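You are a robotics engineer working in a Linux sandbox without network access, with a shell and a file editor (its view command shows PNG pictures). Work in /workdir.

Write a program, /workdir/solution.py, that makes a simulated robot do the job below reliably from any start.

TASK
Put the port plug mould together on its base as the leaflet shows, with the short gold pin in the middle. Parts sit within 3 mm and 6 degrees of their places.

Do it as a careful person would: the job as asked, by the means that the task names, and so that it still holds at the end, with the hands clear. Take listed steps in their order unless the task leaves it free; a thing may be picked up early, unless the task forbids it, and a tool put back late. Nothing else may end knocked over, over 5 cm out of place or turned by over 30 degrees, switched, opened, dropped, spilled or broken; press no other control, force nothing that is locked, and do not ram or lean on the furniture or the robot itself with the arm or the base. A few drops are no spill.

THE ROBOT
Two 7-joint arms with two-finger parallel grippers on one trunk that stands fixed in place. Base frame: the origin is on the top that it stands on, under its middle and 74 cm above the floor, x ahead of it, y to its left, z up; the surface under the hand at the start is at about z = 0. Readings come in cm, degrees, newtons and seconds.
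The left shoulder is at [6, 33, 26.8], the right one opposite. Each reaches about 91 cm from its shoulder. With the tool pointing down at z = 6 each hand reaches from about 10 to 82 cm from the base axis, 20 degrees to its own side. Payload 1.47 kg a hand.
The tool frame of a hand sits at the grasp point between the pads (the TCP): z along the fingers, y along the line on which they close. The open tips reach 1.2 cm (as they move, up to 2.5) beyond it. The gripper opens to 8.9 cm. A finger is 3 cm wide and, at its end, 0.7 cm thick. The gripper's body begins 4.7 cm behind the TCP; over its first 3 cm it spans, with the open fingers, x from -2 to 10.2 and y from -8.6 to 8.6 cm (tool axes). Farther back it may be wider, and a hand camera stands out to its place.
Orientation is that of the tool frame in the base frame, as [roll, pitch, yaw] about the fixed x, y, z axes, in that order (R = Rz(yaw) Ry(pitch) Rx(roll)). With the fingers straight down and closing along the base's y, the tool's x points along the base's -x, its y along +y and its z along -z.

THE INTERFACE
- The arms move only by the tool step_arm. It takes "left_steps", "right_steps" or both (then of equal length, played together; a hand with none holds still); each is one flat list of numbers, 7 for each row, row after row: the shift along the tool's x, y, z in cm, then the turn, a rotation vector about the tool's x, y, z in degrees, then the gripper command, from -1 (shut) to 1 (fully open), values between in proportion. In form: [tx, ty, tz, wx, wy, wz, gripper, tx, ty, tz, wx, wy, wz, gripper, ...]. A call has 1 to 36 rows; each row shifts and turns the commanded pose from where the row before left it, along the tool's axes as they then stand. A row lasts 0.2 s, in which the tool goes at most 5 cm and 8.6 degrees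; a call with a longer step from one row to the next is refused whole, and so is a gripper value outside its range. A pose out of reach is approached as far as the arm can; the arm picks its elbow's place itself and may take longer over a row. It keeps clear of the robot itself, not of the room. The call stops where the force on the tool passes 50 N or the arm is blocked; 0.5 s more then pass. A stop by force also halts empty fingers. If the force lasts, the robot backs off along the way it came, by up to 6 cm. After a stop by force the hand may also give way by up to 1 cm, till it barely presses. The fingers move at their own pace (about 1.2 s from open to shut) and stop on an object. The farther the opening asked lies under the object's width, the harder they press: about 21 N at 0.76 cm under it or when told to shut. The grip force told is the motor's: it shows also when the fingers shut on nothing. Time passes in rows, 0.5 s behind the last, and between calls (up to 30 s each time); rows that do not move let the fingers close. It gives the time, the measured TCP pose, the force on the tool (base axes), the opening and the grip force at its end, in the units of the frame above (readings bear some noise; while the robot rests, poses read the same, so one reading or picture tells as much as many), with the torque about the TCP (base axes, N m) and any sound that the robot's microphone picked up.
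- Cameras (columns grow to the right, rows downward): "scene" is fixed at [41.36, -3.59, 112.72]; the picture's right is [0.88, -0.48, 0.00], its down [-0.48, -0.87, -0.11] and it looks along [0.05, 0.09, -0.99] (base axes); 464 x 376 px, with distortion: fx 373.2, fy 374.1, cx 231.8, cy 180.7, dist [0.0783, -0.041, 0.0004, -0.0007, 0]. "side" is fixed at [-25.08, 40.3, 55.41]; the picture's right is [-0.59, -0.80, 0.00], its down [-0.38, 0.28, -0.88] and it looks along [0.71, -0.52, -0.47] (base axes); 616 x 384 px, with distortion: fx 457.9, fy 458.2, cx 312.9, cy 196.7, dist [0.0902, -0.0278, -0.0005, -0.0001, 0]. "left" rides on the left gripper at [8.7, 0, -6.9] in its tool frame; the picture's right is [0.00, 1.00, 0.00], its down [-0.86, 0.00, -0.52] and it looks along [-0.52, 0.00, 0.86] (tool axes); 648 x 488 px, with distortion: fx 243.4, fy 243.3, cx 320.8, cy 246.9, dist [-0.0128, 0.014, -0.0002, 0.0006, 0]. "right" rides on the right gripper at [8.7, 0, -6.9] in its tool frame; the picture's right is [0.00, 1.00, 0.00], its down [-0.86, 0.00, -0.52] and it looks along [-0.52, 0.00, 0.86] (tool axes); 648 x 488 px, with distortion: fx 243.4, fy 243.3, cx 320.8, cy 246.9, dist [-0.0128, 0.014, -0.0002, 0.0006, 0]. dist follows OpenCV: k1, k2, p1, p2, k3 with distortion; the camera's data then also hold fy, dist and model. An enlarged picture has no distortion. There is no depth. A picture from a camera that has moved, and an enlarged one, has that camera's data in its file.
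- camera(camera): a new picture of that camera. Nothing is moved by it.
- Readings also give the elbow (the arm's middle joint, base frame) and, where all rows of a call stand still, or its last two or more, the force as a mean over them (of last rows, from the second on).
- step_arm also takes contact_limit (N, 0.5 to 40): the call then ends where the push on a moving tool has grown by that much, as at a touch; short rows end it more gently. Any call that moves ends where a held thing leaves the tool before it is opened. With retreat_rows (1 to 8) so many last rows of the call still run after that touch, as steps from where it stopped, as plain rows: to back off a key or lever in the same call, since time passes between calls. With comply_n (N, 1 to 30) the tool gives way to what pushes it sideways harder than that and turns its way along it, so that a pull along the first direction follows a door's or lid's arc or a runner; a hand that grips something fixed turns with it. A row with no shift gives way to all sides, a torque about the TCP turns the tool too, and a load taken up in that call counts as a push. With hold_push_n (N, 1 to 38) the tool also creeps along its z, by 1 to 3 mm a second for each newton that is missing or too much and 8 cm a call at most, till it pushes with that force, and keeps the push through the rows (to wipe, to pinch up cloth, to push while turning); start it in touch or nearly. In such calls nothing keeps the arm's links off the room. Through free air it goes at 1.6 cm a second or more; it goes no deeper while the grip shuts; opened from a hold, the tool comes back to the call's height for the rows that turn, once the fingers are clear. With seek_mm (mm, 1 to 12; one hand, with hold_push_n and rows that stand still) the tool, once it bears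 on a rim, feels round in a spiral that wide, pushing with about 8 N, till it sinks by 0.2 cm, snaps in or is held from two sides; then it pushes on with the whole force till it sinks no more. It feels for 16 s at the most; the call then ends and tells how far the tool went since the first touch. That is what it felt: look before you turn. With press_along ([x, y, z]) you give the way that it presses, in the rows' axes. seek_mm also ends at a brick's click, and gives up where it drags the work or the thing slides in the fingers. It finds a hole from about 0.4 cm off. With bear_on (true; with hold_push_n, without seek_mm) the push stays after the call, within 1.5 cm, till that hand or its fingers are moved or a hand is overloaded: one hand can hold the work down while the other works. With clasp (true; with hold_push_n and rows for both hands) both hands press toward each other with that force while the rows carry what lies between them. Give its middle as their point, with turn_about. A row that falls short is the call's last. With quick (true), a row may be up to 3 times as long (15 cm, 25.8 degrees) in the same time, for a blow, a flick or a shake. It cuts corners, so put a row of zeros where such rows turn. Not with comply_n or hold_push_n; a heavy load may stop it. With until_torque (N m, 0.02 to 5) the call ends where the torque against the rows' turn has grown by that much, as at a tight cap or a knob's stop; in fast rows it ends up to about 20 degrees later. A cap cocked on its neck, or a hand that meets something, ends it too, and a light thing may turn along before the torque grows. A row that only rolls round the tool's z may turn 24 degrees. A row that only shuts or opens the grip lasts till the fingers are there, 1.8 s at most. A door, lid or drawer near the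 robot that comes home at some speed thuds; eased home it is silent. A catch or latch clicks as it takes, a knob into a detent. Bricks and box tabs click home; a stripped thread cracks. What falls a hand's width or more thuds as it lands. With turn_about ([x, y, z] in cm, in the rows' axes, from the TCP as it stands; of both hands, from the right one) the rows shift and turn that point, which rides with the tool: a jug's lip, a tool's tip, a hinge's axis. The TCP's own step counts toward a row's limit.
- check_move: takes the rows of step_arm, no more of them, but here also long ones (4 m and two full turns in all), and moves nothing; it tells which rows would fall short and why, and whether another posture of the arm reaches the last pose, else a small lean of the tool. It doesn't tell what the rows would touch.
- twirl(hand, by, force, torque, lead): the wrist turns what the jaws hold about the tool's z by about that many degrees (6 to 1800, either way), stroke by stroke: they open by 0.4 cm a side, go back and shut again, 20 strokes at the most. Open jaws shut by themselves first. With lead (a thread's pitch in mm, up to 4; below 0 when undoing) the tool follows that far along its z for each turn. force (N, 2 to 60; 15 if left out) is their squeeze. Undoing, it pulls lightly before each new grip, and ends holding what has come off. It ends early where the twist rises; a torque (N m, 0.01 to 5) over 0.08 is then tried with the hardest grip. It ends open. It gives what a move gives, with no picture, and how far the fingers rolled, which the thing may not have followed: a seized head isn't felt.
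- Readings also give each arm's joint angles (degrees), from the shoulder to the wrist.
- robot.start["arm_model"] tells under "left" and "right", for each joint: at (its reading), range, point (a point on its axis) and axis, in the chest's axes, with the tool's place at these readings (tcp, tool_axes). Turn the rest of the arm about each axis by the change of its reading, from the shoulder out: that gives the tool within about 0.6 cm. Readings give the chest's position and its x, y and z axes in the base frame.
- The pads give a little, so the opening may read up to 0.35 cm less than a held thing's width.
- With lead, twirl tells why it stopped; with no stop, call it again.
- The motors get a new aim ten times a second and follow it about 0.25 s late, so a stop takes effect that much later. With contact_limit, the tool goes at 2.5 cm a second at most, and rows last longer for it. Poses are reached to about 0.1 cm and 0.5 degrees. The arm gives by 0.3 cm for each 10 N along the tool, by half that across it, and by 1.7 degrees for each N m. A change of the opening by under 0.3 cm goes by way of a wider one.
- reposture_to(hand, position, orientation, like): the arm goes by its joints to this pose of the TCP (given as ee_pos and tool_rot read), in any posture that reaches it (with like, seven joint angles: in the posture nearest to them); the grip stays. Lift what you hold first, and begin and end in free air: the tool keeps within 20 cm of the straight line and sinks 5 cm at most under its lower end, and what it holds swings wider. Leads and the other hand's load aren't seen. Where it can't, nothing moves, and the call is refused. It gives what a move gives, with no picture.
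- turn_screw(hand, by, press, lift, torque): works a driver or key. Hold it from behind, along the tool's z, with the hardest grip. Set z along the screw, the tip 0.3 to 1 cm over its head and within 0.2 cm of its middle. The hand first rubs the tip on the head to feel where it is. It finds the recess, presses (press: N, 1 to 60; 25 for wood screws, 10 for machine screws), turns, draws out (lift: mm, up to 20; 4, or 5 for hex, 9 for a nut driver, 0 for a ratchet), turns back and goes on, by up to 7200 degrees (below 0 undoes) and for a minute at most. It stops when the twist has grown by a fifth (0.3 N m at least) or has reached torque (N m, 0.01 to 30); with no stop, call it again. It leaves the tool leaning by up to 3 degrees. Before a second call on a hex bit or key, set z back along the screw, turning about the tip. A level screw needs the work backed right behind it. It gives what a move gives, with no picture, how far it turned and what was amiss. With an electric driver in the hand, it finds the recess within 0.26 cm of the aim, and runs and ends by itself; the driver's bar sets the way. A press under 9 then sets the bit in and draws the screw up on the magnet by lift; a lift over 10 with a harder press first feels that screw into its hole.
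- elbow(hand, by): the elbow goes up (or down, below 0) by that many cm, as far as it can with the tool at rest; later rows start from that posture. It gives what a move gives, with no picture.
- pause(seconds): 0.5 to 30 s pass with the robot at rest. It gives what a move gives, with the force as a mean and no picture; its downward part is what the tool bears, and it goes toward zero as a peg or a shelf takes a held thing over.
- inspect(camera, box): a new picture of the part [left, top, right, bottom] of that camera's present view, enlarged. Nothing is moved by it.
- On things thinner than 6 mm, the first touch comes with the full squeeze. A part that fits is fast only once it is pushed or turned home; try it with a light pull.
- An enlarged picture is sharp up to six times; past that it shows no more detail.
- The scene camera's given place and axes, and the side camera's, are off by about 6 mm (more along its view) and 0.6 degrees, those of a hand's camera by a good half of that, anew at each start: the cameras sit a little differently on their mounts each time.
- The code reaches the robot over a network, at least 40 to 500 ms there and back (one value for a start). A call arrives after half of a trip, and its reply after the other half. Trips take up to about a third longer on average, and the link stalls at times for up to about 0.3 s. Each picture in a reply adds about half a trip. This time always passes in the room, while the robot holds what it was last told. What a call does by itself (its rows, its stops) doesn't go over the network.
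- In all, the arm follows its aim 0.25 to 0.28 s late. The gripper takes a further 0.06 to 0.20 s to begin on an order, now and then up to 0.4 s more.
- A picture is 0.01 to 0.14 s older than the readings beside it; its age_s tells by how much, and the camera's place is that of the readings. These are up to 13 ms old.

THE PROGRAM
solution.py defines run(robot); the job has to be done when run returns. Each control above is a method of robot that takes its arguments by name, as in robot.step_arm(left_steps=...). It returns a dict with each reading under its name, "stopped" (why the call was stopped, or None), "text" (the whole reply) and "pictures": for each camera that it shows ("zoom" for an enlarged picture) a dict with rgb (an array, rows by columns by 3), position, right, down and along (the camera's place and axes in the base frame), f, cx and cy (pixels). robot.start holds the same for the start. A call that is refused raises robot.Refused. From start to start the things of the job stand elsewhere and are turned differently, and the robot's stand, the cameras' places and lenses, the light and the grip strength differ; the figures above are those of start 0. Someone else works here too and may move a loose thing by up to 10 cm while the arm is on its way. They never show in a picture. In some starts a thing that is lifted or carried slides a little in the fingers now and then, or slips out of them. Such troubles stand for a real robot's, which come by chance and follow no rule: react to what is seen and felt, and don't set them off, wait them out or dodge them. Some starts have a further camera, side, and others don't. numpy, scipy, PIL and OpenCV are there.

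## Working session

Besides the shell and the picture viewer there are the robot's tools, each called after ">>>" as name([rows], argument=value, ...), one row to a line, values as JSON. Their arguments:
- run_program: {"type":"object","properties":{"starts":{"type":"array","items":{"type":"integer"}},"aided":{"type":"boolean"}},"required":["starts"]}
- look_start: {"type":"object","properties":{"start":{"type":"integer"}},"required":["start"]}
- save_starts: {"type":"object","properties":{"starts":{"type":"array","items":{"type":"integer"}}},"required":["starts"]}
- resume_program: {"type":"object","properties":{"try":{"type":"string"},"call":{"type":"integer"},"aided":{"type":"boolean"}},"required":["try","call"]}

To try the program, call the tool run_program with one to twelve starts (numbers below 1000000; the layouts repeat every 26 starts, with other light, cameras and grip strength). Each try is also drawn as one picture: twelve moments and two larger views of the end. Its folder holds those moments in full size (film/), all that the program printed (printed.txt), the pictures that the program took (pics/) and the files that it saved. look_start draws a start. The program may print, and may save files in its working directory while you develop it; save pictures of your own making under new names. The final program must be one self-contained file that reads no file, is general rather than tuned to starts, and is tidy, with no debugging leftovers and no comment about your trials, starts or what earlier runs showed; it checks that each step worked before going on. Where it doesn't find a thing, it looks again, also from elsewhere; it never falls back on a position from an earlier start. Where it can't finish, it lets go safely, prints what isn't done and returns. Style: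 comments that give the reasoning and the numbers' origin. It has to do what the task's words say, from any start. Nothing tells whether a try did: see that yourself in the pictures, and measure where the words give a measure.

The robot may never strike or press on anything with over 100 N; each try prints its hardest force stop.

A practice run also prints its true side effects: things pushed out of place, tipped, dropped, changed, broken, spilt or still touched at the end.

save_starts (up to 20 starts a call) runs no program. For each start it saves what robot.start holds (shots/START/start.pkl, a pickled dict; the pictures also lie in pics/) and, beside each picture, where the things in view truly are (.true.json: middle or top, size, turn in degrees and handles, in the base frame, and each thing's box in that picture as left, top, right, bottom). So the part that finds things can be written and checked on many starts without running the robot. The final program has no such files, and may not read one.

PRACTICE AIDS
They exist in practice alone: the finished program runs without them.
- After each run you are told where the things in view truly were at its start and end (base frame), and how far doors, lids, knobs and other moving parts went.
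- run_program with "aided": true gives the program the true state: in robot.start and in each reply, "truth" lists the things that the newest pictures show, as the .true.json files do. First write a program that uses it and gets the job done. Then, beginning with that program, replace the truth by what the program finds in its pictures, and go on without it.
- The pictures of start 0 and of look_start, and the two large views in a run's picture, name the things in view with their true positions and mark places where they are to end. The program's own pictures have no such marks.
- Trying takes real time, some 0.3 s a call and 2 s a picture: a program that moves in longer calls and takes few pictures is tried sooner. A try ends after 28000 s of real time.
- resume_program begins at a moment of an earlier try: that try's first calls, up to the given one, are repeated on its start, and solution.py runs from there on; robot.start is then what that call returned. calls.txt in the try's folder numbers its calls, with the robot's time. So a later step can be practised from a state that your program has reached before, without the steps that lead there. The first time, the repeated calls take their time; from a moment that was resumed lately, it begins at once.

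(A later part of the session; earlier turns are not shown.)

```bash
cd /workdir && cat src/10_geometry.py src/20_parts.py src/25_body.py
```

```text
import contextlib
import functools
import itertools
import math

import cv2
import numpy as np
from scipy.spatial.transform import Rotation


# ---------------------------------------------------------------------------
# Poses: 4 x 4 matrices in the robot's base frame, in cm and degrees
# ---------------------------------------------------------------------------

def frame(rotation=None, place=(0, 0, 0)):
    pose = np.eye(4)
    if rotation is not None:
        pose[:3, :3] = rotation
    pose[:3, 3] = place
    return pose


def shift(x=0.0, y=0.0, z=0.0):
    return frame(place=(x, y, z))


def turn(axis, degrees):
    i = "xyz".index(axis)
    j, k = (i + 1) % 3, (i + 2) % 3
    pose = np.eye(4)
    pose[j, j] = pose[k, k] = math.cos(math.radians(degrees))
    pose[k, j] = math.sin(math.radians(degrees))
    pose[j, k] = -pose[k, j]
    return pose


def flat(x, y, yaw=0.0, z=0.0):
    return shift(x, y, z) @ turn("z", yaw)


def inverse(pose):
    return frame(pose[:3, :3].T, -pose[:3, :3].T @ pose[:3, 3])


def moved(pose, points):
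    return np.asarray(points, float) @ pose[:3, :3].T + pose[:3, 3]


def nudged(pose, step, pivot):
    """The pose shifted by step[:3] and turned by step[3:] (radians) about the pivot."""
    spin = cv2.Rodrigues(np.array(step[3:], float))[0]
    return frame(spin, pivot + step[:3] - spin @ pivot) @ pose


def twist(rotation):
    """Rotation vector in degrees."""
    return Rotation.from_matrix(rotation[..., :3, :3]).as_rotvec(degrees=True)


def yaw_of(pose):
    return math.degrees(math.atan2(pose[1, 0], pose[0, 0]))


def lean_of(pose):
    return math.degrees(math.acos(np.clip(pose[2, 2], -1, 1)))


def wrapped(degrees, period=360):
    return (degrees + period / 2) % period - period / 2


def length(vectors):
    return np.linalg.norm(vectors, axis=-1)


def grid(*axes):
    return np.stack(np.meshgrid(*axes, indexing="ij"), -1).reshape(-1, len(axes))


def spaced(low, high, step):
    return np.linspace(low, high, int(math.ceil((high - low) / step)) + 1)


def first_of(options):
    """The first of them that has come to something, or None."""
    return next(filter(None, options), None)


def cross(a, b):
    """np.cross, without its overhead on small arrays."""
    i, j = [1, 2, 0], [2, 0, 1]
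    return a[..., i] * b[..., j] - a[..., j] * b[..., i]


class Shape:
    """Solids that hide and block things, and the edges that show on them.

    boxes: x0, x1, y0, y1, z0, z1     rods: x, y, radius, z0, z1
    balls: x, y, z, radius            rims: x, y, radius, z (circles that show)
    hoops: radius, z, the wire's radius (rings of round wire about the z axis, which show but hide nothing)
    """

    def __init__(self, boxes=(), rods=(), balls=(), rims=(), hoops=()):
        self.boxes = np.array(boxes, float).reshape(-1, 3, 2)
        self.rods = np.array(rods, float).reshape(-1, 5)
        self.balls = np.array(balls, float).reshape(-1, 4)
        self.rims, self.hoops = list(rims), list(hoops)
        self._creases = self._corners = self._skin = None

    @staticmethod
    def _along(a, b, count):
        a, b = np.array(a, float), np.array(b, float)
        share = (np.arange(count)[:, None] + 1) / (count + 1)
        return np.hstack([a + share * (b - a), np.tile((b - a) / length(b - a), (count, 1))])

    @staticmethod
    def _round(x, y, radius, z):
        t = np.linspace(0, 2 * np.pi, 16 if radius < 0.6 else 32, endpoint=False)
        c, s, zero = np.cos(t), np.sin(t), 0 * t
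        return np.column_stack([x + radius * c, y + radius * s, z + zero, -s, c, zero])

    def edges(self, eye):
        """Points on the edges, seen from the eye, and the edges' directions there."""
        if self._creases is None:
            lines = [(a, b) for box in self.boxes for a, b in itertools.combinations(grid(*box), 2) if np.sum(a != b) == 1]
            self._creases = [self._along(a, b, int(np.clip(2.5 * math.dist(a, b), 3, 30))) for a, b in lines]
            self._creases += [self._round(*rim) for rim in self.rims]
        parts = list(self._creases)
        for radius, z, wire in self.hoops:
            core = self._round(0, 0, radius, z)
            aside = cross(core[:, 3:], eye - core[:, :3])
            aside = np.hstack([wire * aside / length(aside)[:, None], 0 * aside])
            parts += [core + aside, core - aside]
        for x, y, radius, z0, z1 in self.rods:
            away = math.hypot(eye[0] - x, eye[1] - y)
            # A very short rod stands for a chamfer, which has no straight sides.
            if away > 2 * radius and z1 - z0 > 0.35:
                toward, side = math.atan2(eye[1] - y, eye[0] - x), math.acos(radius / away)
                for t in (toward + side, toward - side):
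                    at = (x + radius * math.cos(t), y + radius * math.sin(t))
                    parts.append(self._along((*at, z0), (*at, z1), int(np.clip(4 * (z1 - z0), 3, 16))))
        parts = np.vstack(parts)
        return parts[:, :3], parts[:, 3:]

    def hides(self, points, eye, grow=0.0):
        """Which of the points lie behind or inside a solid, seen from the eye."""
        start, way = points[:, None], (eye - points)[:, None] + 1e-9
        hidden = np.zeros(len(points), bool)
        if len(self.boxes):
            a, b = (self.boxes[:, :, 0] - grow - start) / way, (self.boxes[:, :, 1] + grow - start) / way
            enter, leave = np.minimum(a, b).max(2), np.maximum(a, b).min(2)
            hidden |= (np.maximum(enter, 0) < np.minimum(leave, 1)).any(1)
        if len(self.rods):
            off, speed = start[..., :2] - self.rods[:, :2], (way[..., :2] ** 2).sum(2)
            nearest = -(off * way[..., :2]).sum(2) / speed
            half = np.sqrt(np.maximum(nearest ** 2 - ((off ** 2).sum(2) - (self.rods[:, 2] + grow) ** 2) / speed, 0))
            a = (self.rods[:, 3] - grow - start[..., 2]) / way[..., 2]
            b = (self.rods[:, 4] + grow - start[..., 2]) / way[..., 2]
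            enter = np.maximum(nearest - half, np.minimum(a, b))
            leave = np.minimum(nearest + half, np.maximum(a, b))
            hidden |= (np.maximum(enter, 0) < np.minimum(leave, 1)).any(1)
        if len(self.balls):
            off = self.balls[:, :3] - start
            share = np.clip((off * way).sum(2) / (way ** 2).sum(2), 0, 1)
            hidden |= (length(off - share[..., None] * way) < self.balls[:, 3] + grow).any(1)
        return hidden

    def distance(self, points):
        """How far each point is from the nearest solid (below 0 inside it)."""
        points = np.asarray(points)[..., None, :]
        nearest = np.full(points.shape[:-2], np.inf)
        overs = []
        if len(self.boxes):
            overs.append(np.maximum(self.boxes[:, :, 0] - points, points - self.boxes[:, :, 1]))
        if len(self.rods):
            height = np.maximum(self.rods[:, 3] - points[..., 2], points[..., 2] - self.rods[:, 4])
            overs.append(np.stack([length(points[..., :2] - self.rods[:, :2]) - self.rods[:, 2], height], -1))
        for over in overs:
            nearest = np.minimum(nearest, (length(np.maximum(over, 0)) + np.minimum(over.max(-1), 0)).min(-1))
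        if len(self.balls):
            nearest = np.minimum(nearest, (length(points - self.balls[:, :3]) - self.balls[:, 3]).min(-1))
        return nearest

    def corners(self):
        """The corners of the boxes, and twelve points round each end of each rod."""
        if self._corners is None:
            t = np.arange(12) * np.pi / 6
            self._corners = np.vstack([grid(*box) for box in self.boxes] + [
                np.column_stack([x + radius * np.cos(t), y + radius * np.sin(t), z + 0 * t])
                for x, y, radius, *ends in self.rods for z in ends])
        return self._corners

    def skin(self):
        """Points on the surface, closer together than a finger is thick (0.7 cm)."""
        if self._skin is None:
            parts = []
            for box in self.boxes:
                points = grid(*[spaced(low, high, 0.65) for low, high in box])
                parts.append(points[((points == box[:, 0]) | (points == box[:, 1])).any(1)])
            for x, y, radius, z0, z1 in self.rods:
                t, z = grid(spaced(0, 2 * np.pi, min(0.5 / radius, np.pi / 4))[1:], spaced(z0, z1, 0.65)).T
                parts.append(np.column_stack([x + radius * np.cos(t), y + radius * np.sin(t), z]))
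            self._skin = np.vstack(parts)
        return self._skin


class Thing:
    """A shape at a pose."""

    def __init__(self, shape, pose=None):
        self.shape, self.pose = shape, np.eye(4) if pose is None else pose

    def hides(self, points, eye, grow=0.0):
        back = inverse(self.pose)
        return self.shape.hides(moved(back, points), moved(back, eye), grow)

    def distance(self, points):
        return self.shape.distance(moved(inverse(self.pose), points))


# ---------------------------------------------------------------------------
# The kit. Sizes were measured on close pictures from a calibrated hand camera.
# Each thing's origin is the middle of its foot; x is the mould's long way.
# ---------------------------------------------------------------------------

# Tints as log(R/G), log(B/G), log brightness. WOOD is the table's usual one; the
# others are relative to the table's in the same picture, in light and in shade.
WOOD = np.array([0.21, -0.29])
COLOURS = {
    "wood": [(0, 0, 0), (0.03, -0.03, -0.6), (-0.06, 0.1, 0.1)],
    "dark": [(-0.19, 0.3, -1.0)],
    "grey": [(-0.19, 0.28, -0.2)],
    "white": [(-0.19, 0.26, 0.35)],
    "blue": [(-0.7, 0.77, 0), (-0.45, 0.6, 0)],
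    "green": [(-0.72, -0.11, -0.3), (-0.45, 0.0, -0.2)],
    "red": [(0.76, 0.14, 0), (0.45, 0.2, 0), (0.1, 0.24, 0.1)],
    "yellow": [(0.03, -0.7, 0), (0.03, -1.2, -0.2)],
    "copper": [(0.3, -0.3, -0.2), (0.6, -0.5, -0.6)],
}
METAL = ("dark", "grey", "white")
# How far a hand camera may sit off its given place: cm, then radians.
MOUNT_ERROR = np.array([0.3, 0.3, 0.5, 0.006, 0.006, 0.006])

PILLARS = [(x, y) for x in (-6.2, 6.2) for y in (-1.7, 1.7)]
GUIDES = [(-3.7, 0), (3.7, 0)]
CAVITIES = [(-2.0, 0), (2.0, 0)]
MIDDLE = [(0, 0)]
BASE_TOP = 1.6
PILLAR_TOP = 11.2


class Kind:
    """What a part looks like, and how it is held: across its y, by its top.

    falls are the turns (axis, degrees) after which it may come to rest; a part that flips is the same either way up.
    """

    def __init__(self, name, shape, colours, width=0.0, bite=0.0, falls=(), flips=False):
        self.name, self.shape, self.colours = name, shape, colours
        self.flips = flips
        self.width = width    # between the pads
        self.bite = bite      # how far the finger tips reach down its sides
        corners = shape.corners()
        self.height = max([corners[:, 2].max()] + [z + wire for _, z, wire in shape.hoops])
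        self.radius = length(corners[:, :2]).max()
        self.middle = np.array([0, 0, self.height / 2])
        self.size = length(corners - self.middle).max()
        self.round = not len(shape.boxes)
        self.rests = [np.eye(4)]
        for axis, degrees in falls:
            # A part with a head lies aslant, with its middle as low as can be.
            tipped = [turn(axis, degrees + slant) @ shift(*-self.middle) for slant in (range(-15, 16) if self.round else [0])]
            rise, rest = min(((-moved(pose, corners)[:, 2].min(), pose) for pose in tipped), key=lambda pair: pair[0])
            self.rests.append(shift(z=rise) @ rest)
        # The turns that leave it as it was.
        self.twins = np.array([shift(*self.middle) @ turn("x", flip) @ turn("z", spin) @ shift(*-self.middle)
                               for flip in (0, 180)[:1 + flips] for spin in range(0, 360, 15 if self.round else 180)])

    def squared(self, pose):
        """The twin of a pose that is nearest to one of the rests."""
        if self.round:
            pose = pose @ turn("z", math.degrees(math.atan2(-pose[2, 1], -pose[2, 0])))
        return min(pose @ self.twins, key=lambda twin: round(Part(self, twin).slant))


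class Part(Thing):
    def __init__(self, kind, pose, foot=0.0):
        super().__init__(kind.shape, pose)
        self.kind = kind
        self.foot = foot    # the height over the table of its lowest point

    @property
    def middle(self):
        return moved(self.pose, self.kind.middle)

    @property
    def rest(self):
        """Which of its kind's rests it is nearest to; 0 is standing."""
        return int(np.argmax([rest[2, :3] @ self.pose[2, :3] for rest in self.kind.rests]))

    @property
    def slant(self):
        """By how many degrees it leans from that rest."""
        return lean_of(self.pose @ inverse(self.kind.rests[self.rest]))

    @property
    def astray(self):
        """Whether it leans on something, or rests on something other than the table or the rack's floor."""
        return self.slant > 4 or self.foot not in (0, RACK_FLOOR)

    @property
    def fallen(self):
        return bool(self.rest) or self.astray

    def heights(self):
        return moved(self.pose, self.shape.corners())[:, 2]

    def resting(self):
        """Its pose, brought to the height at which it ought to rest."""
        return shift(z=self.foot - self.heights().min()) @ self.pose

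    def twins(self):
        """The resting poses that are all one for this part, and in the same rest."""
        poses = self.resting() @ self.kind.twins
        likeness = poses[:, 2, :3] @ self.kind.rests[self.rest][2, :3]
        return poses[likeness > likeness.max() - 0.02]


def holes(places, radius, z):
    return [(x, y, radius, z) for x, y in places]


def plate(name, size, colours, bite, bores, below=None):
    """The bores show on its top, and also underneath unless others are given for that side."""
    x, y, z = size
    rims = [rim for side, height in ((bores, z), (below or bores, 0)) for places, radius in side for rim in holes(places, radius, height)]
    falls = [("y", 90), ("x", 90)] + [("y", 180)] * bool(below)
    return Kind(name, Shape([(-x / 2, x / 2, -y / 2, y / 2, 0, z)], rims=rims), colours, y, bite, falls, flips=not below)


def pin(name, height, colours):
    shape = Shape(rods=[(0, 0, 0.7, 0, 0.4), (0, 0, 0.4, 0.4, height - 0.3), (0, 0, 0.26, height - 0.3, height)],
                  rims=[(0, 0, 0.7, 0), (0, 0, 0.7, 0.4), (0, 0, 0.27, height)])
    return Kind(name, shape, colours, 0.8, 1.9, [("y", 90)])


# The base's edges are bevelled, so its outline shows a little lower than its top.
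BASE = Kind("base", Shape(
    [(-9.94, 9.94, -4.7, 4.7, 0, 1.44)],
    rods=[(x, y, 0.49, BASE_TOP, 10.5) for x, y in PILLARS] + [(x, y, 0.39, BASE_TOP, 5.4) for x, y in GUIDES]
    + [(x, y, 0.29, PILLAR_TOP - 0.3, PILLAR_TOP) for x, y in PILLARS],
    rims=holes(PILLARS, 0.295, PILLAR_TOP) + holes(GUIDES, 0.23, 5.88)), METAL)
RACK_HOLES = [(x, 0) for x in (-6.75, -2.25, 2.25, 6.75)]
RACK_FLOOR = 2.6
RACK = plate("pin rack", (18.05, 4.44, 4.0), ("white", "grey"), 0, [(RACK_HOLES, 0.75)])
# The leaflet is an A3 board that leans back over its flat foot; its origin is on its front edge.
LEAFLET = Shape([(-21, 21, 0, 30.2, -0.1, 0)])
LEAFLET_STANCE = shift(z=0.25) @ turn("x", 90 - 28.8)
LEAFLET_FOOT = Shape([(-21, 21, 0, 18.5, 0, 0.25)])
# The base is screwed to the table. In its frame, with y toward the leaflet, the top runs between
# these corners; the wall rises behind the high y, and a partition beyond the low x.
TABLE_LOW, TABLE_HIGH = np.array([-61.5, -39.4]), np.array([61.5, 49.2])
# All that is beyond the top's edges or within 1 cm of them.
BEYOND = Shape([(-500, TABLE_LOW[0] + 1, -500, 500, -1, 0), (TABLE_HIGH[0] - 1, 500, -500, 500, -1, 0),
                (-500, 500, -500, TABLE_LOW[1] + 1, -1, 0), (-500, 500, TABLE_HIGH[1] - 1, 500, -1, 0)])

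EJECTOR = plate("ejector plate", (9.4, 5.6, 1.2), ("dark", "grey"), 1.0,
                [(GUIDES, 0.45), (CAVITIES + MIDDLE, 0.75)], [(GUIDES, 0.45)])
GOLD_PIN = pin("gold pin", 5.6, ("yellow", "copper"))
STEEL_PIN = pin("ejector pin", 6.8, METAL)
RETAINER = plate("retainer plate", (9.4, 5.6, 1.0), ("blue",), 0.82, [(GUIDES + CAVITIES + MIDDLE, 0.445)])
SPRING = Kind("spring", Shape(rods=[(0, 0, 0.755, 0, 2.02)], rims=[(0, 0, 0.8, 0.16)], hoops=[(0.655, 2.1, 0.115)]),
              ("yellow",), 1.54, 1.35, [("y", 90)], flips=True)
SPACER = plate("spacer block", (2.6, 5.6, 4.6), METAL, 1.4, [([(0, -1.7), (0, 1.7)], 0.57)])
CORE = plate("core plate", (15, 5.6, 1.8), ("white", "grey"), 1.5,
             [(PILLARS, 0.55), (MIDDLE, 0.44), (CAVITIES, 1.03)], [(PILLARS, 0.55), (MIDDLE + CAVITIES, 0.47)])
INSERT = Kind("core insert", Shape(rods=[(0, 0, 1.0, 0, 0.8), (0, 0, 0.83, 0.8, 1.88), (0, 0, 0.69, 1.88, 2.0)],
                                   rims=[(0, 0, 0.455, 0), (0, 0, 0.86, 0), (0, 0, 1.0, 0.16), (0, 0, 1.0, 0.8),
                                         (0, 0, 0.7, 2.0), (0, 0, 0.455, 2.0)]),
              ("copper",), 1.66, 0.9, [("y", 90), ("y", 180)])
CAVITY = plate("cavity plate", (15, 5.6, 2.2), ("green",), 1.8,
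               [(PILLARS, 0.565), (MIDDLE, 0.665)], [(PILLARS, 0.565), (MIDDLE, 0.665), (CAVITIES, 0.97)])
COVER = plate("cover plate", (15, 5.6, 1.2), ("red",), 1.0, [(PILLARS, 0.565), (MIDDLE, 0.665)])
BUSH = Kind("sprue bush", Shape(rods=[(0, 0, 0.6, 0, 3.4), (0, 0, 1.29, 3.4, 4.46), (0, 0, 1.14, 4.46, 4.6)],
                                rims=[(0, 0, 0.41, 0), (0, 0, 0.6, 0.2), (0, 0, 1.29, 3.4), (0, 0, 1.15, 4.6), (0, 0, 0.345, 4.6)]),
            METAL, 2.6, 1.0, [("y", 90), ("y", 180)])
RING = Kind("locating ring", Shape(rods=[(0, 0, 2.48, 0, 1.15)], rims=[(0, 0, 2.45, 0), (0, 0, 2.45, 1.15), (0, 0, 1.46, 1.15)]),
            ("dark", "grey"), 5.0, 0.95, flips=True)


class Step:
    """One part's seat: x along its host's long way, and heights over the table.

    The host is the thing whose holes or pins say where the part must go; entry is the
    height of the part's foot at which it first meets them.
    """

    def __init__(self, kind, x, foot, entry, host=BASE):
        self.kind, self.x, self.foot, self.entry, self.host = kind, x, foot, entry, host


# The leaflet's order. The gold pin goes in before the longer two, which would stand in the fingers' way.
STEPS = [
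    Step(EJECTOR, 0, 1.6, 5.9),
    Step(GOLD_PIN, 0, 2.4, 2.8, EJECTOR),
    Step(STEEL_PIN, -2.0, 2.4, 2.8, EJECTOR), Step(STEEL_PIN, 2.0, 2.4, 2.8, EJECTOR),
    Step(RETAINER, 0, 2.8, 9.2, EJECTOR),
    Step(SPRING, -3.7, 3.8, 5.9), Step(SPRING, 3.7, 3.8, 5.9),
    Step(SPACER, -6.2, 1.6, PILLAR_TOP), Step(SPACER, 6.2, 1.6, PILLAR_TOP),
    Step(CORE, 0, 6.2, PILLAR_TOP),
    Step(INSERT, -2.0, 7.2, 9.2, CORE), Step(INSERT, 2.0, 7.2, 9.2, CORE),
    Step(CAVITY, 0, 8.0, PILLAR_TOP),
    Step(COVER, 0, 10.2, PILLAR_TOP),
    Step(BUSH, 0, 8.0, 11.4, COVER),
    Step(RING, 0, 11.4, 12.6, BUSH),
]


# ---------------------------------------------------------------------------
# The robot's body, measured on pictures of it from the fixed cameras
# ---------------------------------------------------------------------------

HANDS = ("left", "right")
FULL_OPENING = 8.88
WRIST = 24.7    # from the TCP back to the flange's axis crossing
WRIST_REACH = 72.2    # from the shoulder to that crossing, at the most
# Balls that cover the right arm with all joints at 0 (the left is its mirror image):
# the link they ride on (0 is the fixed foot), x, y, z from the shoulder, radius.
ARM_BALLS = np.array([
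    (0, 0, 0, -24, 6.3), (0, 0, 0, -19, 5.4), (0, 0, 0, -14, 5.4), (0, 0, 0, -8, 5.4),
    (1, 0, 0, 0, 5.5), (1, 0, -2, 0, 5.5),
    (2, 0, 7.5, 0, 5.5), (2, 0, 7, 5, 5.2), (2, 0, 4, 10, 5), (2, 0, 8, 14, 4.2), (2, 0, 0, 14, 5),
    (3, 0, 0, 20, 5), (3, 2.5, 0, 25, 5), (3, 5.25, 0, 29.3, 5), (3, 5.25, 2, 29.3, 5),
    (4, 5.25, -7, 29.3, 5), (4, 3, -6.5, 34, 5), (4, -2.5, 0, 36, 4.8), (4, -1, -3, 39, 4.5), (4, -2.5, 0, 43, 4.5),
    (5, -2.5, 0, 48, 4.5), (5, -2.5, -3, 52, 4), (5, -2.5, -7, 57, 3.2), (5, -2.5, -7, 63.5, 3.8),
    (6, -2.5, 0, 63.5, 4.8), (6, -10.1, 0, 63.5, 4.8), (6, -10.1, 0, 69, 4.8)])
# Between the arms stands a mast on a round foot and a bracket; it leans away from the table.
MAST = Shape([(-4, 7.35, -2.65, 2.65, 8.8, 10.9), (-3.7, 3.7, -3.1, 3.1, 4.5, 6.4)],
             rods=[(0, 0, 5.0, 0, 4.5), (0, 0, 2.8, 6.4, 8.8), (-7.3, 0, 3.9, 7.5, 12.3)],
             balls=[(-0.3 - 0.26 * rise, 0, 11 + rise, max(2.1, rise / 9)) for rise in range(0, 76, 2)])


def finger_tips(opening):
    """How far the tips reach beyond the TCP: each finger swings on a 5.5 cm link."""
    return math.sqrt(5.5 ** 2 - (opening / 2 - 0.9) ** 2) - 2.97


def gripper(opening):
    """The hand's shape in the tool frame."""
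    y, tip = opening / 2, finger_tips(opening)
    finger = [(-1.6, 1.6, y, y + 0.7, tip - 4.1, tip),                    # pad
              (-0.9, 0.9, y + 0.7, y + 1.3, tip - 4.1, tip - 0.9),        # its back
              (-1.5, 1.5, y + 0.3, y + 2.1, -4.7, tip - 3.9),             # the linkage, in three steps out to its elbow
              (-1.0, 1.0, y + 0.3, y + 3.3, tip - 8.5, tip - 4.7),
              (-0.7, 0.7, y + 3.3, 5.45 + 0.76 * y, -9.2, tip - 5.5 - 0.1 * y)]
    mirrored = [(x0, x1, -y1, -y0, z0, z1) for x0, x1, y0, y1, z0, z1 in finger]
    body = [(-2.0, 2.0, -5.1, 5.1, -7.7, -4.7), (-3.0, 3.0, -5.6, 5.6, -10.5, -7.7), (-3.8, 3.8, -5.6, 5.6, -17, -10.5),
            (-5.7, -3.6, -1.7, 1.7, -12.6, -8.2), (3.0, 8.0, -1.2, 1.2, -12.6, -8.4),    # a plug, the camera's strut
            (7.6, 8.6, -1.25, 1.25, -9.6, -7.0), (8.6, 11.0, -1.25, 1.25, -9.6, -6.3)]   # the camera
    return Shape(finger + mirrored + body)


def fingers_and_nose(opening):
    """The part of the hand that its own camera can see."""
    return Shape(gripper(opening).boxes[:11])


class Chain:
    """One arm's kinematics, for many postures at once (n x 7 joint angles)."""

    def __init__(self, start, hand):
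        model = start["arm_model"][hand]
        chest = frame(np.array(start["chest axes"], float).T, start["chest position"])
        self.at, self.range = np.array(model["at"], float), np.array(model["range"], float)
        self.points = moved(chest, model["point"])
        self.axes = np.array(model["axis"]) @ chest[:3, :3].T
        self.axes /= length(self.axes)[:, None]
        self.skews = np.array([np.cross(np.eye(3), axis) for axis in self.axes])
        self.rest = chest @ frame(Rotation.from_matrix(np.array(model["tool_axes"]).T).as_matrix(), model["tcp"])
        self.shoulder, self.side = self.points[0], 1 if hand == "right" else -1
        self.refused = np.zeros((0, 7))    # postures that the controller would not take
        self.link_of, self.radii = ARM_BALLS[:, 0].astype(int), ARM_BALLS[:, 4]
        centres = np.column_stack([ARM_BALLS[:, 1:4] * (1, self.side, 1) + self.shoulder, np.ones(len(ARM_BALLS))])
        self.centres = np.linalg.solve(self.links(np.zeros((1, 7)))[0, self.link_of], centres[..., None])

    def links(self, postures):
        """How the foot and each link have moved from where the model describes them."""
        angles = np.radians(postures - self.at)[..., None, None]
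        joints = np.tile(np.eye(4), (len(postures), 8, 1, 1))
        spins = np.eye(3) + np.sin(angles) * self.skews + (1 - np.cos(angles)) * (self.skews @ self.skews)
        joints[:, 1:, :3, :3] = spins
        joints[:, 1:, :3, 3] = self.points - (spins @ self.points[..., None])[..., 0]
        for i in range(2, 8):
            joints[:, i] = joints[:, i - 1] @ joints[:, i]
        return joints

    def refuse(self, *postures):
        self.refused = np.vstack([self.refused, *postures])

    def tools(self, postures):
        return self.links(postures)[:, 7] @ self.rest

    def balls(self, postures):
        return (self.links(postures)[:, self.link_of] @ self.centres)[..., :3, 0]

    def solve(self, goals, postures, swivel=True):
        """Postures near the given ones that reach the goals, and which of them do.

        Without swivel the third joint stays as given, which settles the elbow's place.
        """
        postures = np.array(postures, float)
        busy = np.arange(len(postures))
        # Stay 8 degrees off the joints' ends, where the controller swings the elbow about.
        low, high = self.range[:, 0] + 8, self.range[:, 1] - 8
        for _ in range(40):
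            links = self.links(postures[busy])
            tools = links[:, 7] @ self.rest
            # A radian weighs as much as 30 cm, about the hand's length.
            errors = np.hstack([goals[busy, :3, 3] - tools[:, :3, 3],
                                30 * np.radians(twist(goals[busy, :3, :3] @ tools[:, :3, :3].transpose(0, 2, 1)))])
            open_ = length(errors) > 0.02
            busy, links, tools, errors = busy[open_], links[open_, :7], tools[open_], errors[open_]
            if not len(busy):
                break
            axes = (links[..., :3, :3] @ self.axes[..., None])[..., 0]
            points = (links[..., :3, :3] @ self.points[..., None])[..., 0] + links[..., :3, 3]
            effect = np.concatenate([cross(axes, tools[:, None, :3, 3] - points), 30 * axes], 2)
            effect[:, 2] *= swivel
            steps = (effect @ np.linalg.solve(effect.transpose(0, 2, 1) @ effect + np.eye(6), errors[..., None]))[..., 0]
            steps /= np.maximum(1, np.abs(steps).max(1, keepdims=True) / 0.4)
            postures[busy] = np.clip(postures[busy] + np.degrees(steps), low, high)
        return postures, ~np.isin(np.arange(len(postures)), busy)

    def guesses(self, goals, swivel):
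        """Elbow-up postures that face the goals, to start solving from."""
        wrists = goals[:, :3, 3] - WRIST * goals[:, :3, 2] - self.shoulder
        facing = np.degrees(np.arctan2(wrists[:, 1], wrists[:, 0]))
        # The last joint reads 0 with the camera on the hand's far side; the tool's y tells its heading.
        heading = np.degrees(np.arctan2(goals[:, 0, 1], -goals[:, 1, 1]))
        out = length(wrists[:, :2])
        postures = np.zeros((len(goals), 7))
        postures[:, 0] = facing * self.side - swivel
        postures[:, 1] = np.interp(out, (10, 40, 70), (-45, 0, 60))
        postures[:, 2] = swivel
        postures[:, 3] = np.interp(out, (10, 40, 70), (165, 125, 50))
        postures[:, 5] = 60
        postures[:, 6] = wrapped(facing - heading) * self.side
        return postures
```

```bash
cd /workdir && cat src/40_plan.py
```

```text
# ---------------------------------------------------------------------------
# Planning: ways for one arm that keep clear of the room, the robot and the parts
# ---------------------------------------------------------------------------

DOWN = turn("y", 180)
CARRY_HEIGHT = 14.5     # loads and finger tips travel 3 cm over the pillars
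TIP_CLEARANCE = 0.18    # between the finger tips and what a part rests on: the arm's error in height
FALL = 0.4              # how far over the table a squat part may be let go
BENT = 33               # degrees of the fourth joint; at 23 the arm is straight and can't be steered


class Space:
    """What one arm must keep clear of. Its gaps are what is left over the margins, in cm."""

    def __init__(self, chain, table, room, other_arm, things):
        self.chain, self.to_table = chain, inverse(table)
        self.room, self.other_arm = room, other_arm
        self.mould = Thing(Shape([(-10, 10, -5, 5, 0, 13)]), table)
        self.tall = [thing for thing in things if moved(thing.pose, thing.shape.corners())[:, 2].max() > 5]
        self.loose = np.vstack([moved(thing.pose, thing.shape.skin()) for thing in things])
        # The margins stand for what is not known of the places: of the mast, the leaflet and the other arm.
        balls = [np.insert(moved(thing.pose, thing.shape.skin()), 3, 0.5 if thing.shape is MAST else 1.2, axis=1)
                 for thing in room]
        balls += [MAST.balls + (0, 0, 0, 1.2), other_arm[0].shape.balls + (0, 0, 0, 3)]
        balls.append(np.insert(moved(other_arm[1].pose, other_arm[1].shape.corners()), 3, 5, axis=1))
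        self.balls = np.vstack(balls)

    def _walls(self, points):
        local = moved(self.to_table, points)
        return np.minimum(TABLE_HIGH[1] - local[..., 1], local[..., 0] - TABLE_LOW[0])

    def arm_gaps(self, postures, hand):
        link, radii = self.chain.link_of, self.chain.radii
        centres = self.chain.balls(postures)
        moving = centres[:, link >= 2]
        gaps = [self._walls(moving) - 1.5, moving[..., 2] - 6, self.mould.distance(moving) - 1.5]
        gaps += [thing.distance(moving) - 1.5 for thing in self.room + self.tall]
        gaps += [thing.distance(moving) - 3 for thing in self.other_arm]
        gaps = (np.min(gaps, 0) - radii[link >= 2]).min(1)
        # The wrist and the hand against the same arm's foot and shoulder.
        near, far = link <= 2, link >= 5
        apart = length(centres[:, near, None] - centres[:, None, far]) - radii[near, None] - radii[far]
        tools = self.chain.tools(postures)
        to_hand = hand.distance((centres[:, link <= 3] - tools[:, None, :3, 3]) @ tools[:, :3, :3]) - radii[link <= 3]
        return np.min([gaps, apart.min((1, 2)) - 1, to_hand.min(1) - 1.5], 0)

    def hand_gaps(self, tools, hand, margin):
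        """The margin is the one to keep from the parts. Gaps over 2 cm all read 2."""
        corners = hand.corners()
        placed = corners @ tools[:, :3, :3].transpose(0, 2, 1) + tools[:, None, :3, 3]
        gaps = np.minimum(self._walls(placed).min(1) - 1.5, 2)
        # The tips may come close to the table, so it only counts once they would touch.
        gaps[placed[..., 2].min(1) < 0.1] = -1
        balls = np.vstack([self.balls, np.insert(self.loose, 3, margin, axis=1)])
        reach = balls[:, 3:] + 2
        within = ((balls[:, :3] > placed.min((0, 1)) - reach) & (balls[:, :3] < placed.max((0, 1)) + reach)).all(1)
        balls, reach = balls[within], reach[within]
        for i, tool in enumerate(tools):
            local = (balls[:, :3] - tool[:3, 3]) @ tool[:3, :3]
            close = ((local > corners.min(0) - reach) & (local < corners.max(0) + reach)).all(1)
            if close.any():
                gaps[i] = min(gaps[i], (hand.distance(local[close]) - balls[close, 3]).min())
        return gaps

    def allowed(self, postures):
        """Which postures are well away from those that the controller has turned down."""
        return (np.abs(postures[:, None] - self.chain.refused).max(2) > 6).all(1)

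    def route(self, start, goal, hand, chance):
        """Postures to pass, with straight joint moves between them; None if there is no way."""
        ends = np.array([start, goal])
        # An end that is already inside a margin only asks that the way gets no worse than that.
        arm_floor = min(0, self.arm_gaps(ends, hand).min() - 0.2)
        hand_floor = min(0, self.hand_gaps(self.chain.tools(ends), hand, 2).min() - 0.2)
        lowest = min(CARRY_HEIGHT - 1, self._lowest(ends, hand).min() - 0.5)

        def free(postures):
            good = (self._lowest(postures, hand) > lowest) & (self.arm_gaps(postures, hand) > arm_floor)
            good &= self.allowed(postures) & (postures[:, 3] > BENT) | (np.abs(postures - start).max(1) < 12)
            if good.any():
                good[good] = self.hand_gaps(self.chain.tools(postures[good]), hand, 2) > hand_floor
            return good

        def advance(a, b):
            """How far a straight move from a gets toward b."""
            way = np.linspace(a, b, 3 + int(np.abs((b - a) * JOINT_SWEEP).sum() / 3))
            for at in range(1, len(way), 12):
                good = free(way[at:at + 12])
                if not good.all():
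                    return way[max(at + good.argmin() - 2, 0)], False
            return b, True

        def shortened(way):
            """The way without its start, and without every posture that it can do without."""
            kept, at = [], 0
            while at < len(way) - 1:
                at = next(i for i in range(len(way) - 1, at, -1) if i == at + 1 or advance(way[at], way[i])[1])
                kept.append(way[at])
            return kept

        # Mostly the straight way does, or one with the upper arm raised a little at its ends.
        for lift in np.outer((0, 5, 12, 22), (0, -1, 0, 0, 0, 0, 0)):
            way = [start, start + lift, goal + lift, goal]
            if all(advance(a, b)[1] for a, b in zip(way, way[1:])):
                return shortened(way)
        # Else a tree grows from each end, by turns toward a random posture and toward the other, till they meet.
        trees, low, high = ([[start]], [[goal]]), self.chain.range[:, 0] + 12, self.chain.range[:, 1] - 12
        mine = [start]
        for count in range(300):
            other = min(trees[1 - count % 2], key=lambda way: length((way[-1] - mine[-1]) * JOINT_SWEEP))
            end, met = advance(other[-1], mine[-1])
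            if met:
                return shortened(other + mine[::-1] if count % 2 else mine + other[::-1])
            trees[1 - count % 2].append(other + [end])
            spread = chance.normal(size=7) * JOINT_SPREAD * chance.uniform(0.3, 1 + count / 100)
            via = np.clip(start + chance.random() * (goal - start) + spread, low, high)
            near = min(trees[1 - count % 2], key=lambda way: length((way[-1] - via) * JOINT_SWEEP))
            mine = near + [advance(near[-1], via)[0]]
            trees[1 - count % 2].append(mine)
        return None

    def _lowest(self, postures, hand):
        tools = self.chain.tools(postures)
        return (tools[:, 2, :3] @ hand.corners().T).min(1) + tools[:, 2, 3]

    def postures(self, tools, hand, now, chance=None):
        """Postures that reach the tool poses, as (cost, which pose, posture), the best first.

        They are plain elbow-up ones; with chance, any that random guesses lead to.
        """
        if not len(tools):
            return []
        if chance is None:
            which = np.tile(np.arange(len(tools)), 7)
            guesses = self.chain.guesses(tools[which], np.repeat((0, 20, -20, 45, -45, 75, -75), len(tools)))
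        else:
            which = np.arange(400) % len(tools)
            guesses = self.chain.guesses(tools[which], 0) + chance.normal(size=(400, 7)) * (35, 25, 50, 20, 80, 40, 60)
        found, good = self.chain.solve(tools[which], guesses, swivel=chance is not None)
        good &= self.allowed(found) & (found[:, 3] > BENT + 1) & (np.abs(found[:, ::2]).max(1) < 155)
        # At 0 of its sixth joint the wrist is straight and hard to steer, so that is for the last resort.
        good &= (np.abs(found[:, 5]) > 12) | (chance is not None)
        if not good.any():
            return []
        found, which = found[good], which[good]
        gaps = self.arm_gaps(found, hand)
        costs = (np.abs(found[:, 2]) / 40 + np.abs(found[:, 4]) / 120 + np.maximum(np.abs(found[:, 6]) - 100, 0) / 25
                 + np.maximum(55 - found[:, 3], 0) / 10 + np.maximum(found[:, 3] - 150, 0) / 5
                 + np.maximum(20 - found[:, 5], 0) / 10
                 + np.maximum(3 - gaps, 0) + np.abs((found - now) * JOINT_SWEEP).sum(1) / 150)
        return [(costs[i], which[i], found[i]) for i in np.argsort(costs) if gaps[i] > 0]

    def follow(self, posture, tools, hand):
        """The posture after the tool has passed these poses, or None if the arm can't or would touch."""
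        way = [posture]
        for tool in tools:
            found, good = self.chain.solve(tool[None], [way[-1]])
            if not good[0] or found[0, 3] < BENT:
                return None
            way.append(found[0])
        way = np.array(way)
        return way[-1] if self.arm_gaps(way, hand).min() > 0 and self.allowed(way).all() else None


# Roughly how far each joint swings the hand, in cm for a degree; and how widely to try it for a way round.
JOINT_SWEEP = np.array([1.0, 1.0, 0.7, 0.8, 0.4, 0.4, 0.2])
JOINT_SPREAD = np.array([20, 20, 25, 25, 20, 20, 30])


class Hold:
    """A part's pose in the tool frame, and its width between the pads."""

    def __init__(self, kind, pose, width):
        self.kind, self.pose, self.width = kind, pose, width

    def tool(self, pose):
        """Where the tool is when the part is at that pose."""
        return pose @ inverse(self.pose)

    def laden(self, hand):
        """The hand's shape with a box round the part."""
        corners = moved(self.pose, self.kind.shape.corners())
        return Shape(np.vstack([hand.boxes, [np.column_stack([corners.min(0), corners.max(0)])]]))


def pad_points(tool, width):
    return moved(tool, grid(spaced(-1.6, 1.6, 0.1), [0], finger_tips(width) - spaced(0, 4, 0.1)))


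def standing_hold(kind, tilt, width, yaw):
    """A hold on a standing part, evenly about its middle. The hand leans by tilt, its camera upward."""
    tool = turn("z", yaw) @ DOWN @ turn("y", tilt)
    pad = pad_points(tool, width)
    # A leaning pad touches with a corner only, so it goes deeper where the part allows.
    deepest = max(kind.height - kind.bite - abs(tilt) / 45 * (kind is not INSERT), TIP_CLEARANCE)
    rise = deepest - pad[:, 2].min()
    touching = pad[pad[:, 2] + rise <= kind.height]
    return Hold(kind, inverse(shift(*-touching[:, :2].mean(0), rise) @ tool), width)


def corner_hold(kind, tilt):
    """A hold with the pads' upper corners, which keeps the hand farthest from what stands behind the part."""
    tool = DOWN @ turn("y", tilt)
    # The pads' ends cross the part's axis at this height, 0.6 cm or more from their corners.
    crossing = kind.height - kind.bite * math.cos(math.radians(tilt)) ** 2
    along = min(2.6, (crossing - TIP_CLEARANCE) / math.sin(math.radians(abs(tilt))))
    point = moved(tool, (math.copysign(along - 1.6, tilt), 0, finger_tips(kind.width)))
    return Hold(kind, inverse(shift(*-point) @ shift(z=crossing) @ tool), kind.width)


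def tip_hold(tilt, width, edge, roll=0):
    """No hold, but the finger tips set on a spot: that far apart, and bearing that far toward their lower corners."""
    tool = DOWN @ turn("y", tilt) @ turn("x", roll)
    point = moved(tool, (-edge * np.sign(tilt), 0, finger_tips(width)))
    return Hold(Kind("spot", Shape(rods=[(0, 0, 0.1, 0, 0)]), ()), inverse(shift(*-point) @ tool), width)


def presses(part):
    """Where on a part the finger tips may press to draw it along, and how; the surest first."""
    kind = part.kind
    if kind.radius > 2 * kind.height and abs(part.pose[2, 2]) > 0.9:
        # Tips 3.2 cm apart, which suits the ring too, keep a flat part from turning; the nearer its middle the better.
        corners = np.unique(kind.shape.corners()[:, :2], axis=0)
        end = max(corners[:, 0].max() - 2.5, 0)
        found = [((along, 0, 0), tip_hold(tilt, 3.2, 1.6)) for along in dict.fromkeys((0, end, -end)) for tilt in (0, 25, -25, 45, 60)]
        # At the very end of the arm's reach, they can just press on its nearest corner.
        corners = corners * (1 - 0.5 / kind.radius) if kind.round else corners - 0.7 * np.sign(corners)
        found += [((*corner, 0), tip_hold(tilt, 0.6, 1.6)) for corner in corners for tilt in (52, 60)]
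    else:
        # Under tips that lean by more than twice the table's angle of friction, a round part would roll away.
        found = [((0, 0, along * kind.height), tip_hold(tilt, 0.1, 0.7, roll)) for along in (0, -0.2, 0.2)
                 for tilt, roll in ((0, 0), (25, 0), (-25, 0), (0, 18), (0, -18)) if kind.round and abs(part.pose[2, 2]) < 0.5]
    for offset, hold in found:
        plumb = moved(part.pose, kind.middle + offset) + grid([0], [0], spaced(0, 1.5, 0.03))
        yield plumb[np.argmax(part.distance(plumb) > 0)], hold


def holds(kind):
    """The ways to hold a standing part, in groups from the surest to the least sure."""
    # The spacer block is also narrow enough along the mould's long way.
    ways = [(kind.width, 0)] + [(2.6, 90), (2.6, 270)] * (kind is SPACER)
    groups = [[standing_hold(kind, tilt, *way) for tilt in tilts for way in ways]
              for tilts in ((0,), (15, -15), (30, -30), (45,), (60,))]
    return groups + [[corner_hold(kind, tilt) for tilt in (-22, -32, 37)]] * kind.round


def profile(kind, axis):
    """A part as pads see it that close along one of its axes: points halfway between them, its width at each,
    and whether a pad can bear there. A round part offers only the line along its side, or the middle of its end.
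    """
    rods, extent = kind.shape.rods, np.ptp(kind.shape.corners(), axis=0)
    if kind.round and axis == 1:
        points = grid(np.linspace(-1, 1, 11) * kind.radius, [0], spaced(0, extent[2], 0.05))
        radii = (rods[:, 2] * (rods[:, 3] <= points[:, 2:]) * (points[:, 2:] <= rods[:, 4])).max(1)
        return points, 2 * np.sqrt(np.maximum(radii ** 2 - points[:, 0] ** 2, 0)), points[:, 0] == 0
    half = np.where(np.arange(3) == axis, 0, 0.2 if kind.round else extent / 2)
    points = kind.middle + grid(*[spaced(-size, size, 0.2) for size in half])
    return points, np.full(len(points), kind.height if axis == 2 else extent[axis]), np.full(len(points), True)


def pinches(kind, start, end, across, tilt, step, lifts):
    """Holds in which a part can be taken from one rest and set down in another, each with its merit.

    The pads close along across, one of the part's axes, and the hand leans by tilt at the start. The holds are
    step apart along the pads, whose tips stay higher by one of the lifts than the table would allow at the end.
    """
    points, widths, bearing = profile(kind, int(np.abs(across).argmax()))
    down = across * (across @ start[2, :3]) - start[2, :3]
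    down /= length(down)
    tool = frame(np.column_stack([cross(across, down), across, down]), kind.middle) @ turn("y", tilt)
    if widths.max() > FULL_OPENING - 1 or lean_of(end @ tool) < 180 - 72:
        return
    x, _, z = moved(inverse(tool), points).T
    hand = gripper(widths.max() + 1).corners() - (0, 0, finger_tips(widths.max() + 1))
    for along, lift in itertools.product(spaced(-4.8, 4.8, step), lifts):
        # The tips go as deep as the table allows in both rests, while the part stays 1.5 cm from the palm.
        deep = min(z[np.abs(x - along) < 3].min(initial=9) + 5.5,
                   *[(moved(rest @ tool @ shift(along), hand)[:, 2].min() - TIP_CLEARANCE - rise) / -(rest @ tool)[2, 2]
                     for rest, rise in ((start, max(lift, 0)), (end, lift))])
        outside = np.max([np.abs(x - along) - 1.6, z - deep, deep - 4 - z], 0)
        # The pads meet the widest piece that they cover or nearly cover, and give by 1 mm each.
        touching = bearing & (outside < 0) & (widths > widths[outside < 0.12].max(initial=0) - 0.2)
        if touching.sum() > 5 and outside[touching].min() < -0.15:
            span, width = math.hypot(np.ptp(x[touching]), np.ptp(z[touching])), widths[touching].max()
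            # Held far from its middle, a heavy part would swing.
            merit = min(span, 1.5) - abs(lift) / 2 - 0.02 * (1 + kind.radius) * math.hypot(x[touching].mean(), z[touching].mean())
            yield merit, Hold(kind, inverse(tool @ shift(along, 0, deep - finger_tips(width))), width)


def level_axes(kind, *rests):
    """The part's axes along which pads can close, and are about level, in all these rests."""
    return [sign * axis for axis in np.eye(3)[[1, 0, 2]] for sign in (1, -1)
            if max(abs(axis @ rest[2, :3]) for rest in rests) < 0.3 and not (kind.round and axis[0])]


@functools.cache
def turning_holds(kind, rest):
    """The rest that is a quarter turn nearer to standing, and the holds that lead there, the handiest first."""
    start = kind.rests[rest]
    # A squat part may be let go a little over the table, which lets the pads take more of it.
    lifts = (0, -FALL) if kind.round and kind.height < 3 else (0,)
    # A plate that stands on end leaves room for the hand only if that leans well away from it.
    tilts = (45, -45, 50, -40) if kind.radius > 4 else (60, -30, 66, -36, 50, -22)
    for index, end in enumerate(kind.rests):
        found = [max(pinches(kind, start, end, across, tilt, 0.1, lifts), key=lambda pair: pair[0], default=None)
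                 for tilt in tilts for across in level_axes(kind, start, end) if abs(start[2, :3] @ end[2, :3]) < 0.5]
        if any(found):
            return index, [pair[1] for pair in found if pair]
    return rest, []


@functools.cache
def rescue_holds(kind, rest):
    """Many holds for taking a part out of a tight place and setting it down as it is, the firmest first."""
    rest = kind.rests[rest]
    found = [(merit - abs(tilt) / 150, hold) for tilt in (0, 15, -15, 30, -30, 45, 58, 70) for across in level_axes(kind, rest)
             for merit, hold in pinches(kind, rest, rest, across, tilt, 0.6, (0, 0.3, 0.9))]
    return [hold for _, hold in sorted(found, key=lambda pair: -pair[0])]


class Visit:
    """A checked way for a hand to a part's pose: to the posture, straight to the knee, then down.

    high and knee are shifts from where the way ends; at the knee the finger tips are just over the part.
    """

    def __init__(self, cost, hand, pose, hold, opening, posture, high, knee):
        self.cost, self.hand, self.pose, self.hold, self.opening = cost, hand, pose, hold, opening
        self.posture, self.high, self.knee = posture, high, knee


def best_visit(space, hand, now, poses, hold, margin=0.25, plays=(0.75, 0.45), chance=None, plumb=False):
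    """The best of the part's poses at which this hand can take it up or set it down, or None.

    plays are the gaps to try between each open pad and the part.
    """
    best = None
    poses, tools = np.array(poses), np.array([hold.tool(pose) for pose in poses])
    within = length(tools[:, :3, 3] - WRIST * tools[:, :3, 2] - space.chain.shoulder) < WRIST_REACH
    if not within.any():
        return None
    poses, tools = poses[within], tools[within]
    shut = space.hand_gaps(tools, gripper(hold.width), margin)
    for play in plays:
        opening = min(hold.width + 2 * play, FULL_OPENING)
        shape = gripper(opening)
        gaps = np.minimum(shut, space.hand_gaps(tools, shape, margin))
        free = np.flatnonzero(gaps > 0)
        options = [(cost + 2 * max(1 - gaps[free[i]], 0) + 4 * (plays[0] - play), free[i], posture)
                   for cost, i, posture in space.postures(tools[free], shape, now, chance)]
        for cost, i, posture in sorted(options, key=lambda option: option[0])[:20]:
            if best and cost > best.cost:
                break
            for knee, high in ways_up(tools[i], hold, space.mould.pose[:2, 3])[:1 if plumb else None]:
                line = np.array([shift(*offset) @ tools[i] for offset in (knee / 2, *np.linspace(knee, high, 13))])
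                # Straight up, a part stays within its own outline; on a slant it needs checking.
                swept = hold.laden(shape) if (high - knee)[:2].any() else shape
                # Nor may the hand graze the part itself, as it could a tall one.
                own = moved(hold.pose, hold.kind.shape.skin()) - (spaced(0, 1, 0.25)[:, None, None] * knee) @ tools[i][:3, :3]
                if hold.kind.size > 5 and lean_of(poses[i]) > 45 and shape.distance(own).min() < 0.1:
                    break
                top = space.follow(posture, line[1::4], shape)
                if top is not None and space.hand_gaps(line, swept, margin).min() > 0:
                    best = Visit(cost, hand, poses[i], hold, opening, top, high, knee)
                    break
    return best


def ways_up(tool, hold, middle):
    """Knees and ends of ways up to carrying height: plumb, or slanting toward the table's middle or the wrist."""
    heights = moved(tool @ hold.pose, hold.kind.shape.corners())[:, 2]
    tips = moved(tool, gripper(hold.width).corners())[:, 2].min()
    # Pads that lean sideways must leave the part along their own faces.
    up = (0, 0, 1) - tool[:3, 1] * tool[2, 1] * (abs(tool[2, 1]) > 0.12)
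    knee = up / up[2] * (heights.max() + 1 - tips)
    rise = max(CARRY_HEIGHT - min(tips, heights.min()), knee[2] + 2, 5)
    inward, back = middle - tool[:2, 3], -tool[:2, 2]
    slants = [np.zeros(2)]
    if length(back) > 0.1:
        slants += [back * 0.6, back * 1.3]
    if length(inward) > 20:
        slants += [turn("z", aside)[:2, :2] @ inward / length(inward) * share
                   for aside, share in ((0, 0.3), (0, 0.8), (0, 1.6), (35, 1.2), (-35, 1.2))]
    return [(knee, np.append(knee[:2] + slant * (rise - knee[2]), rise)) for slant in slants]
```

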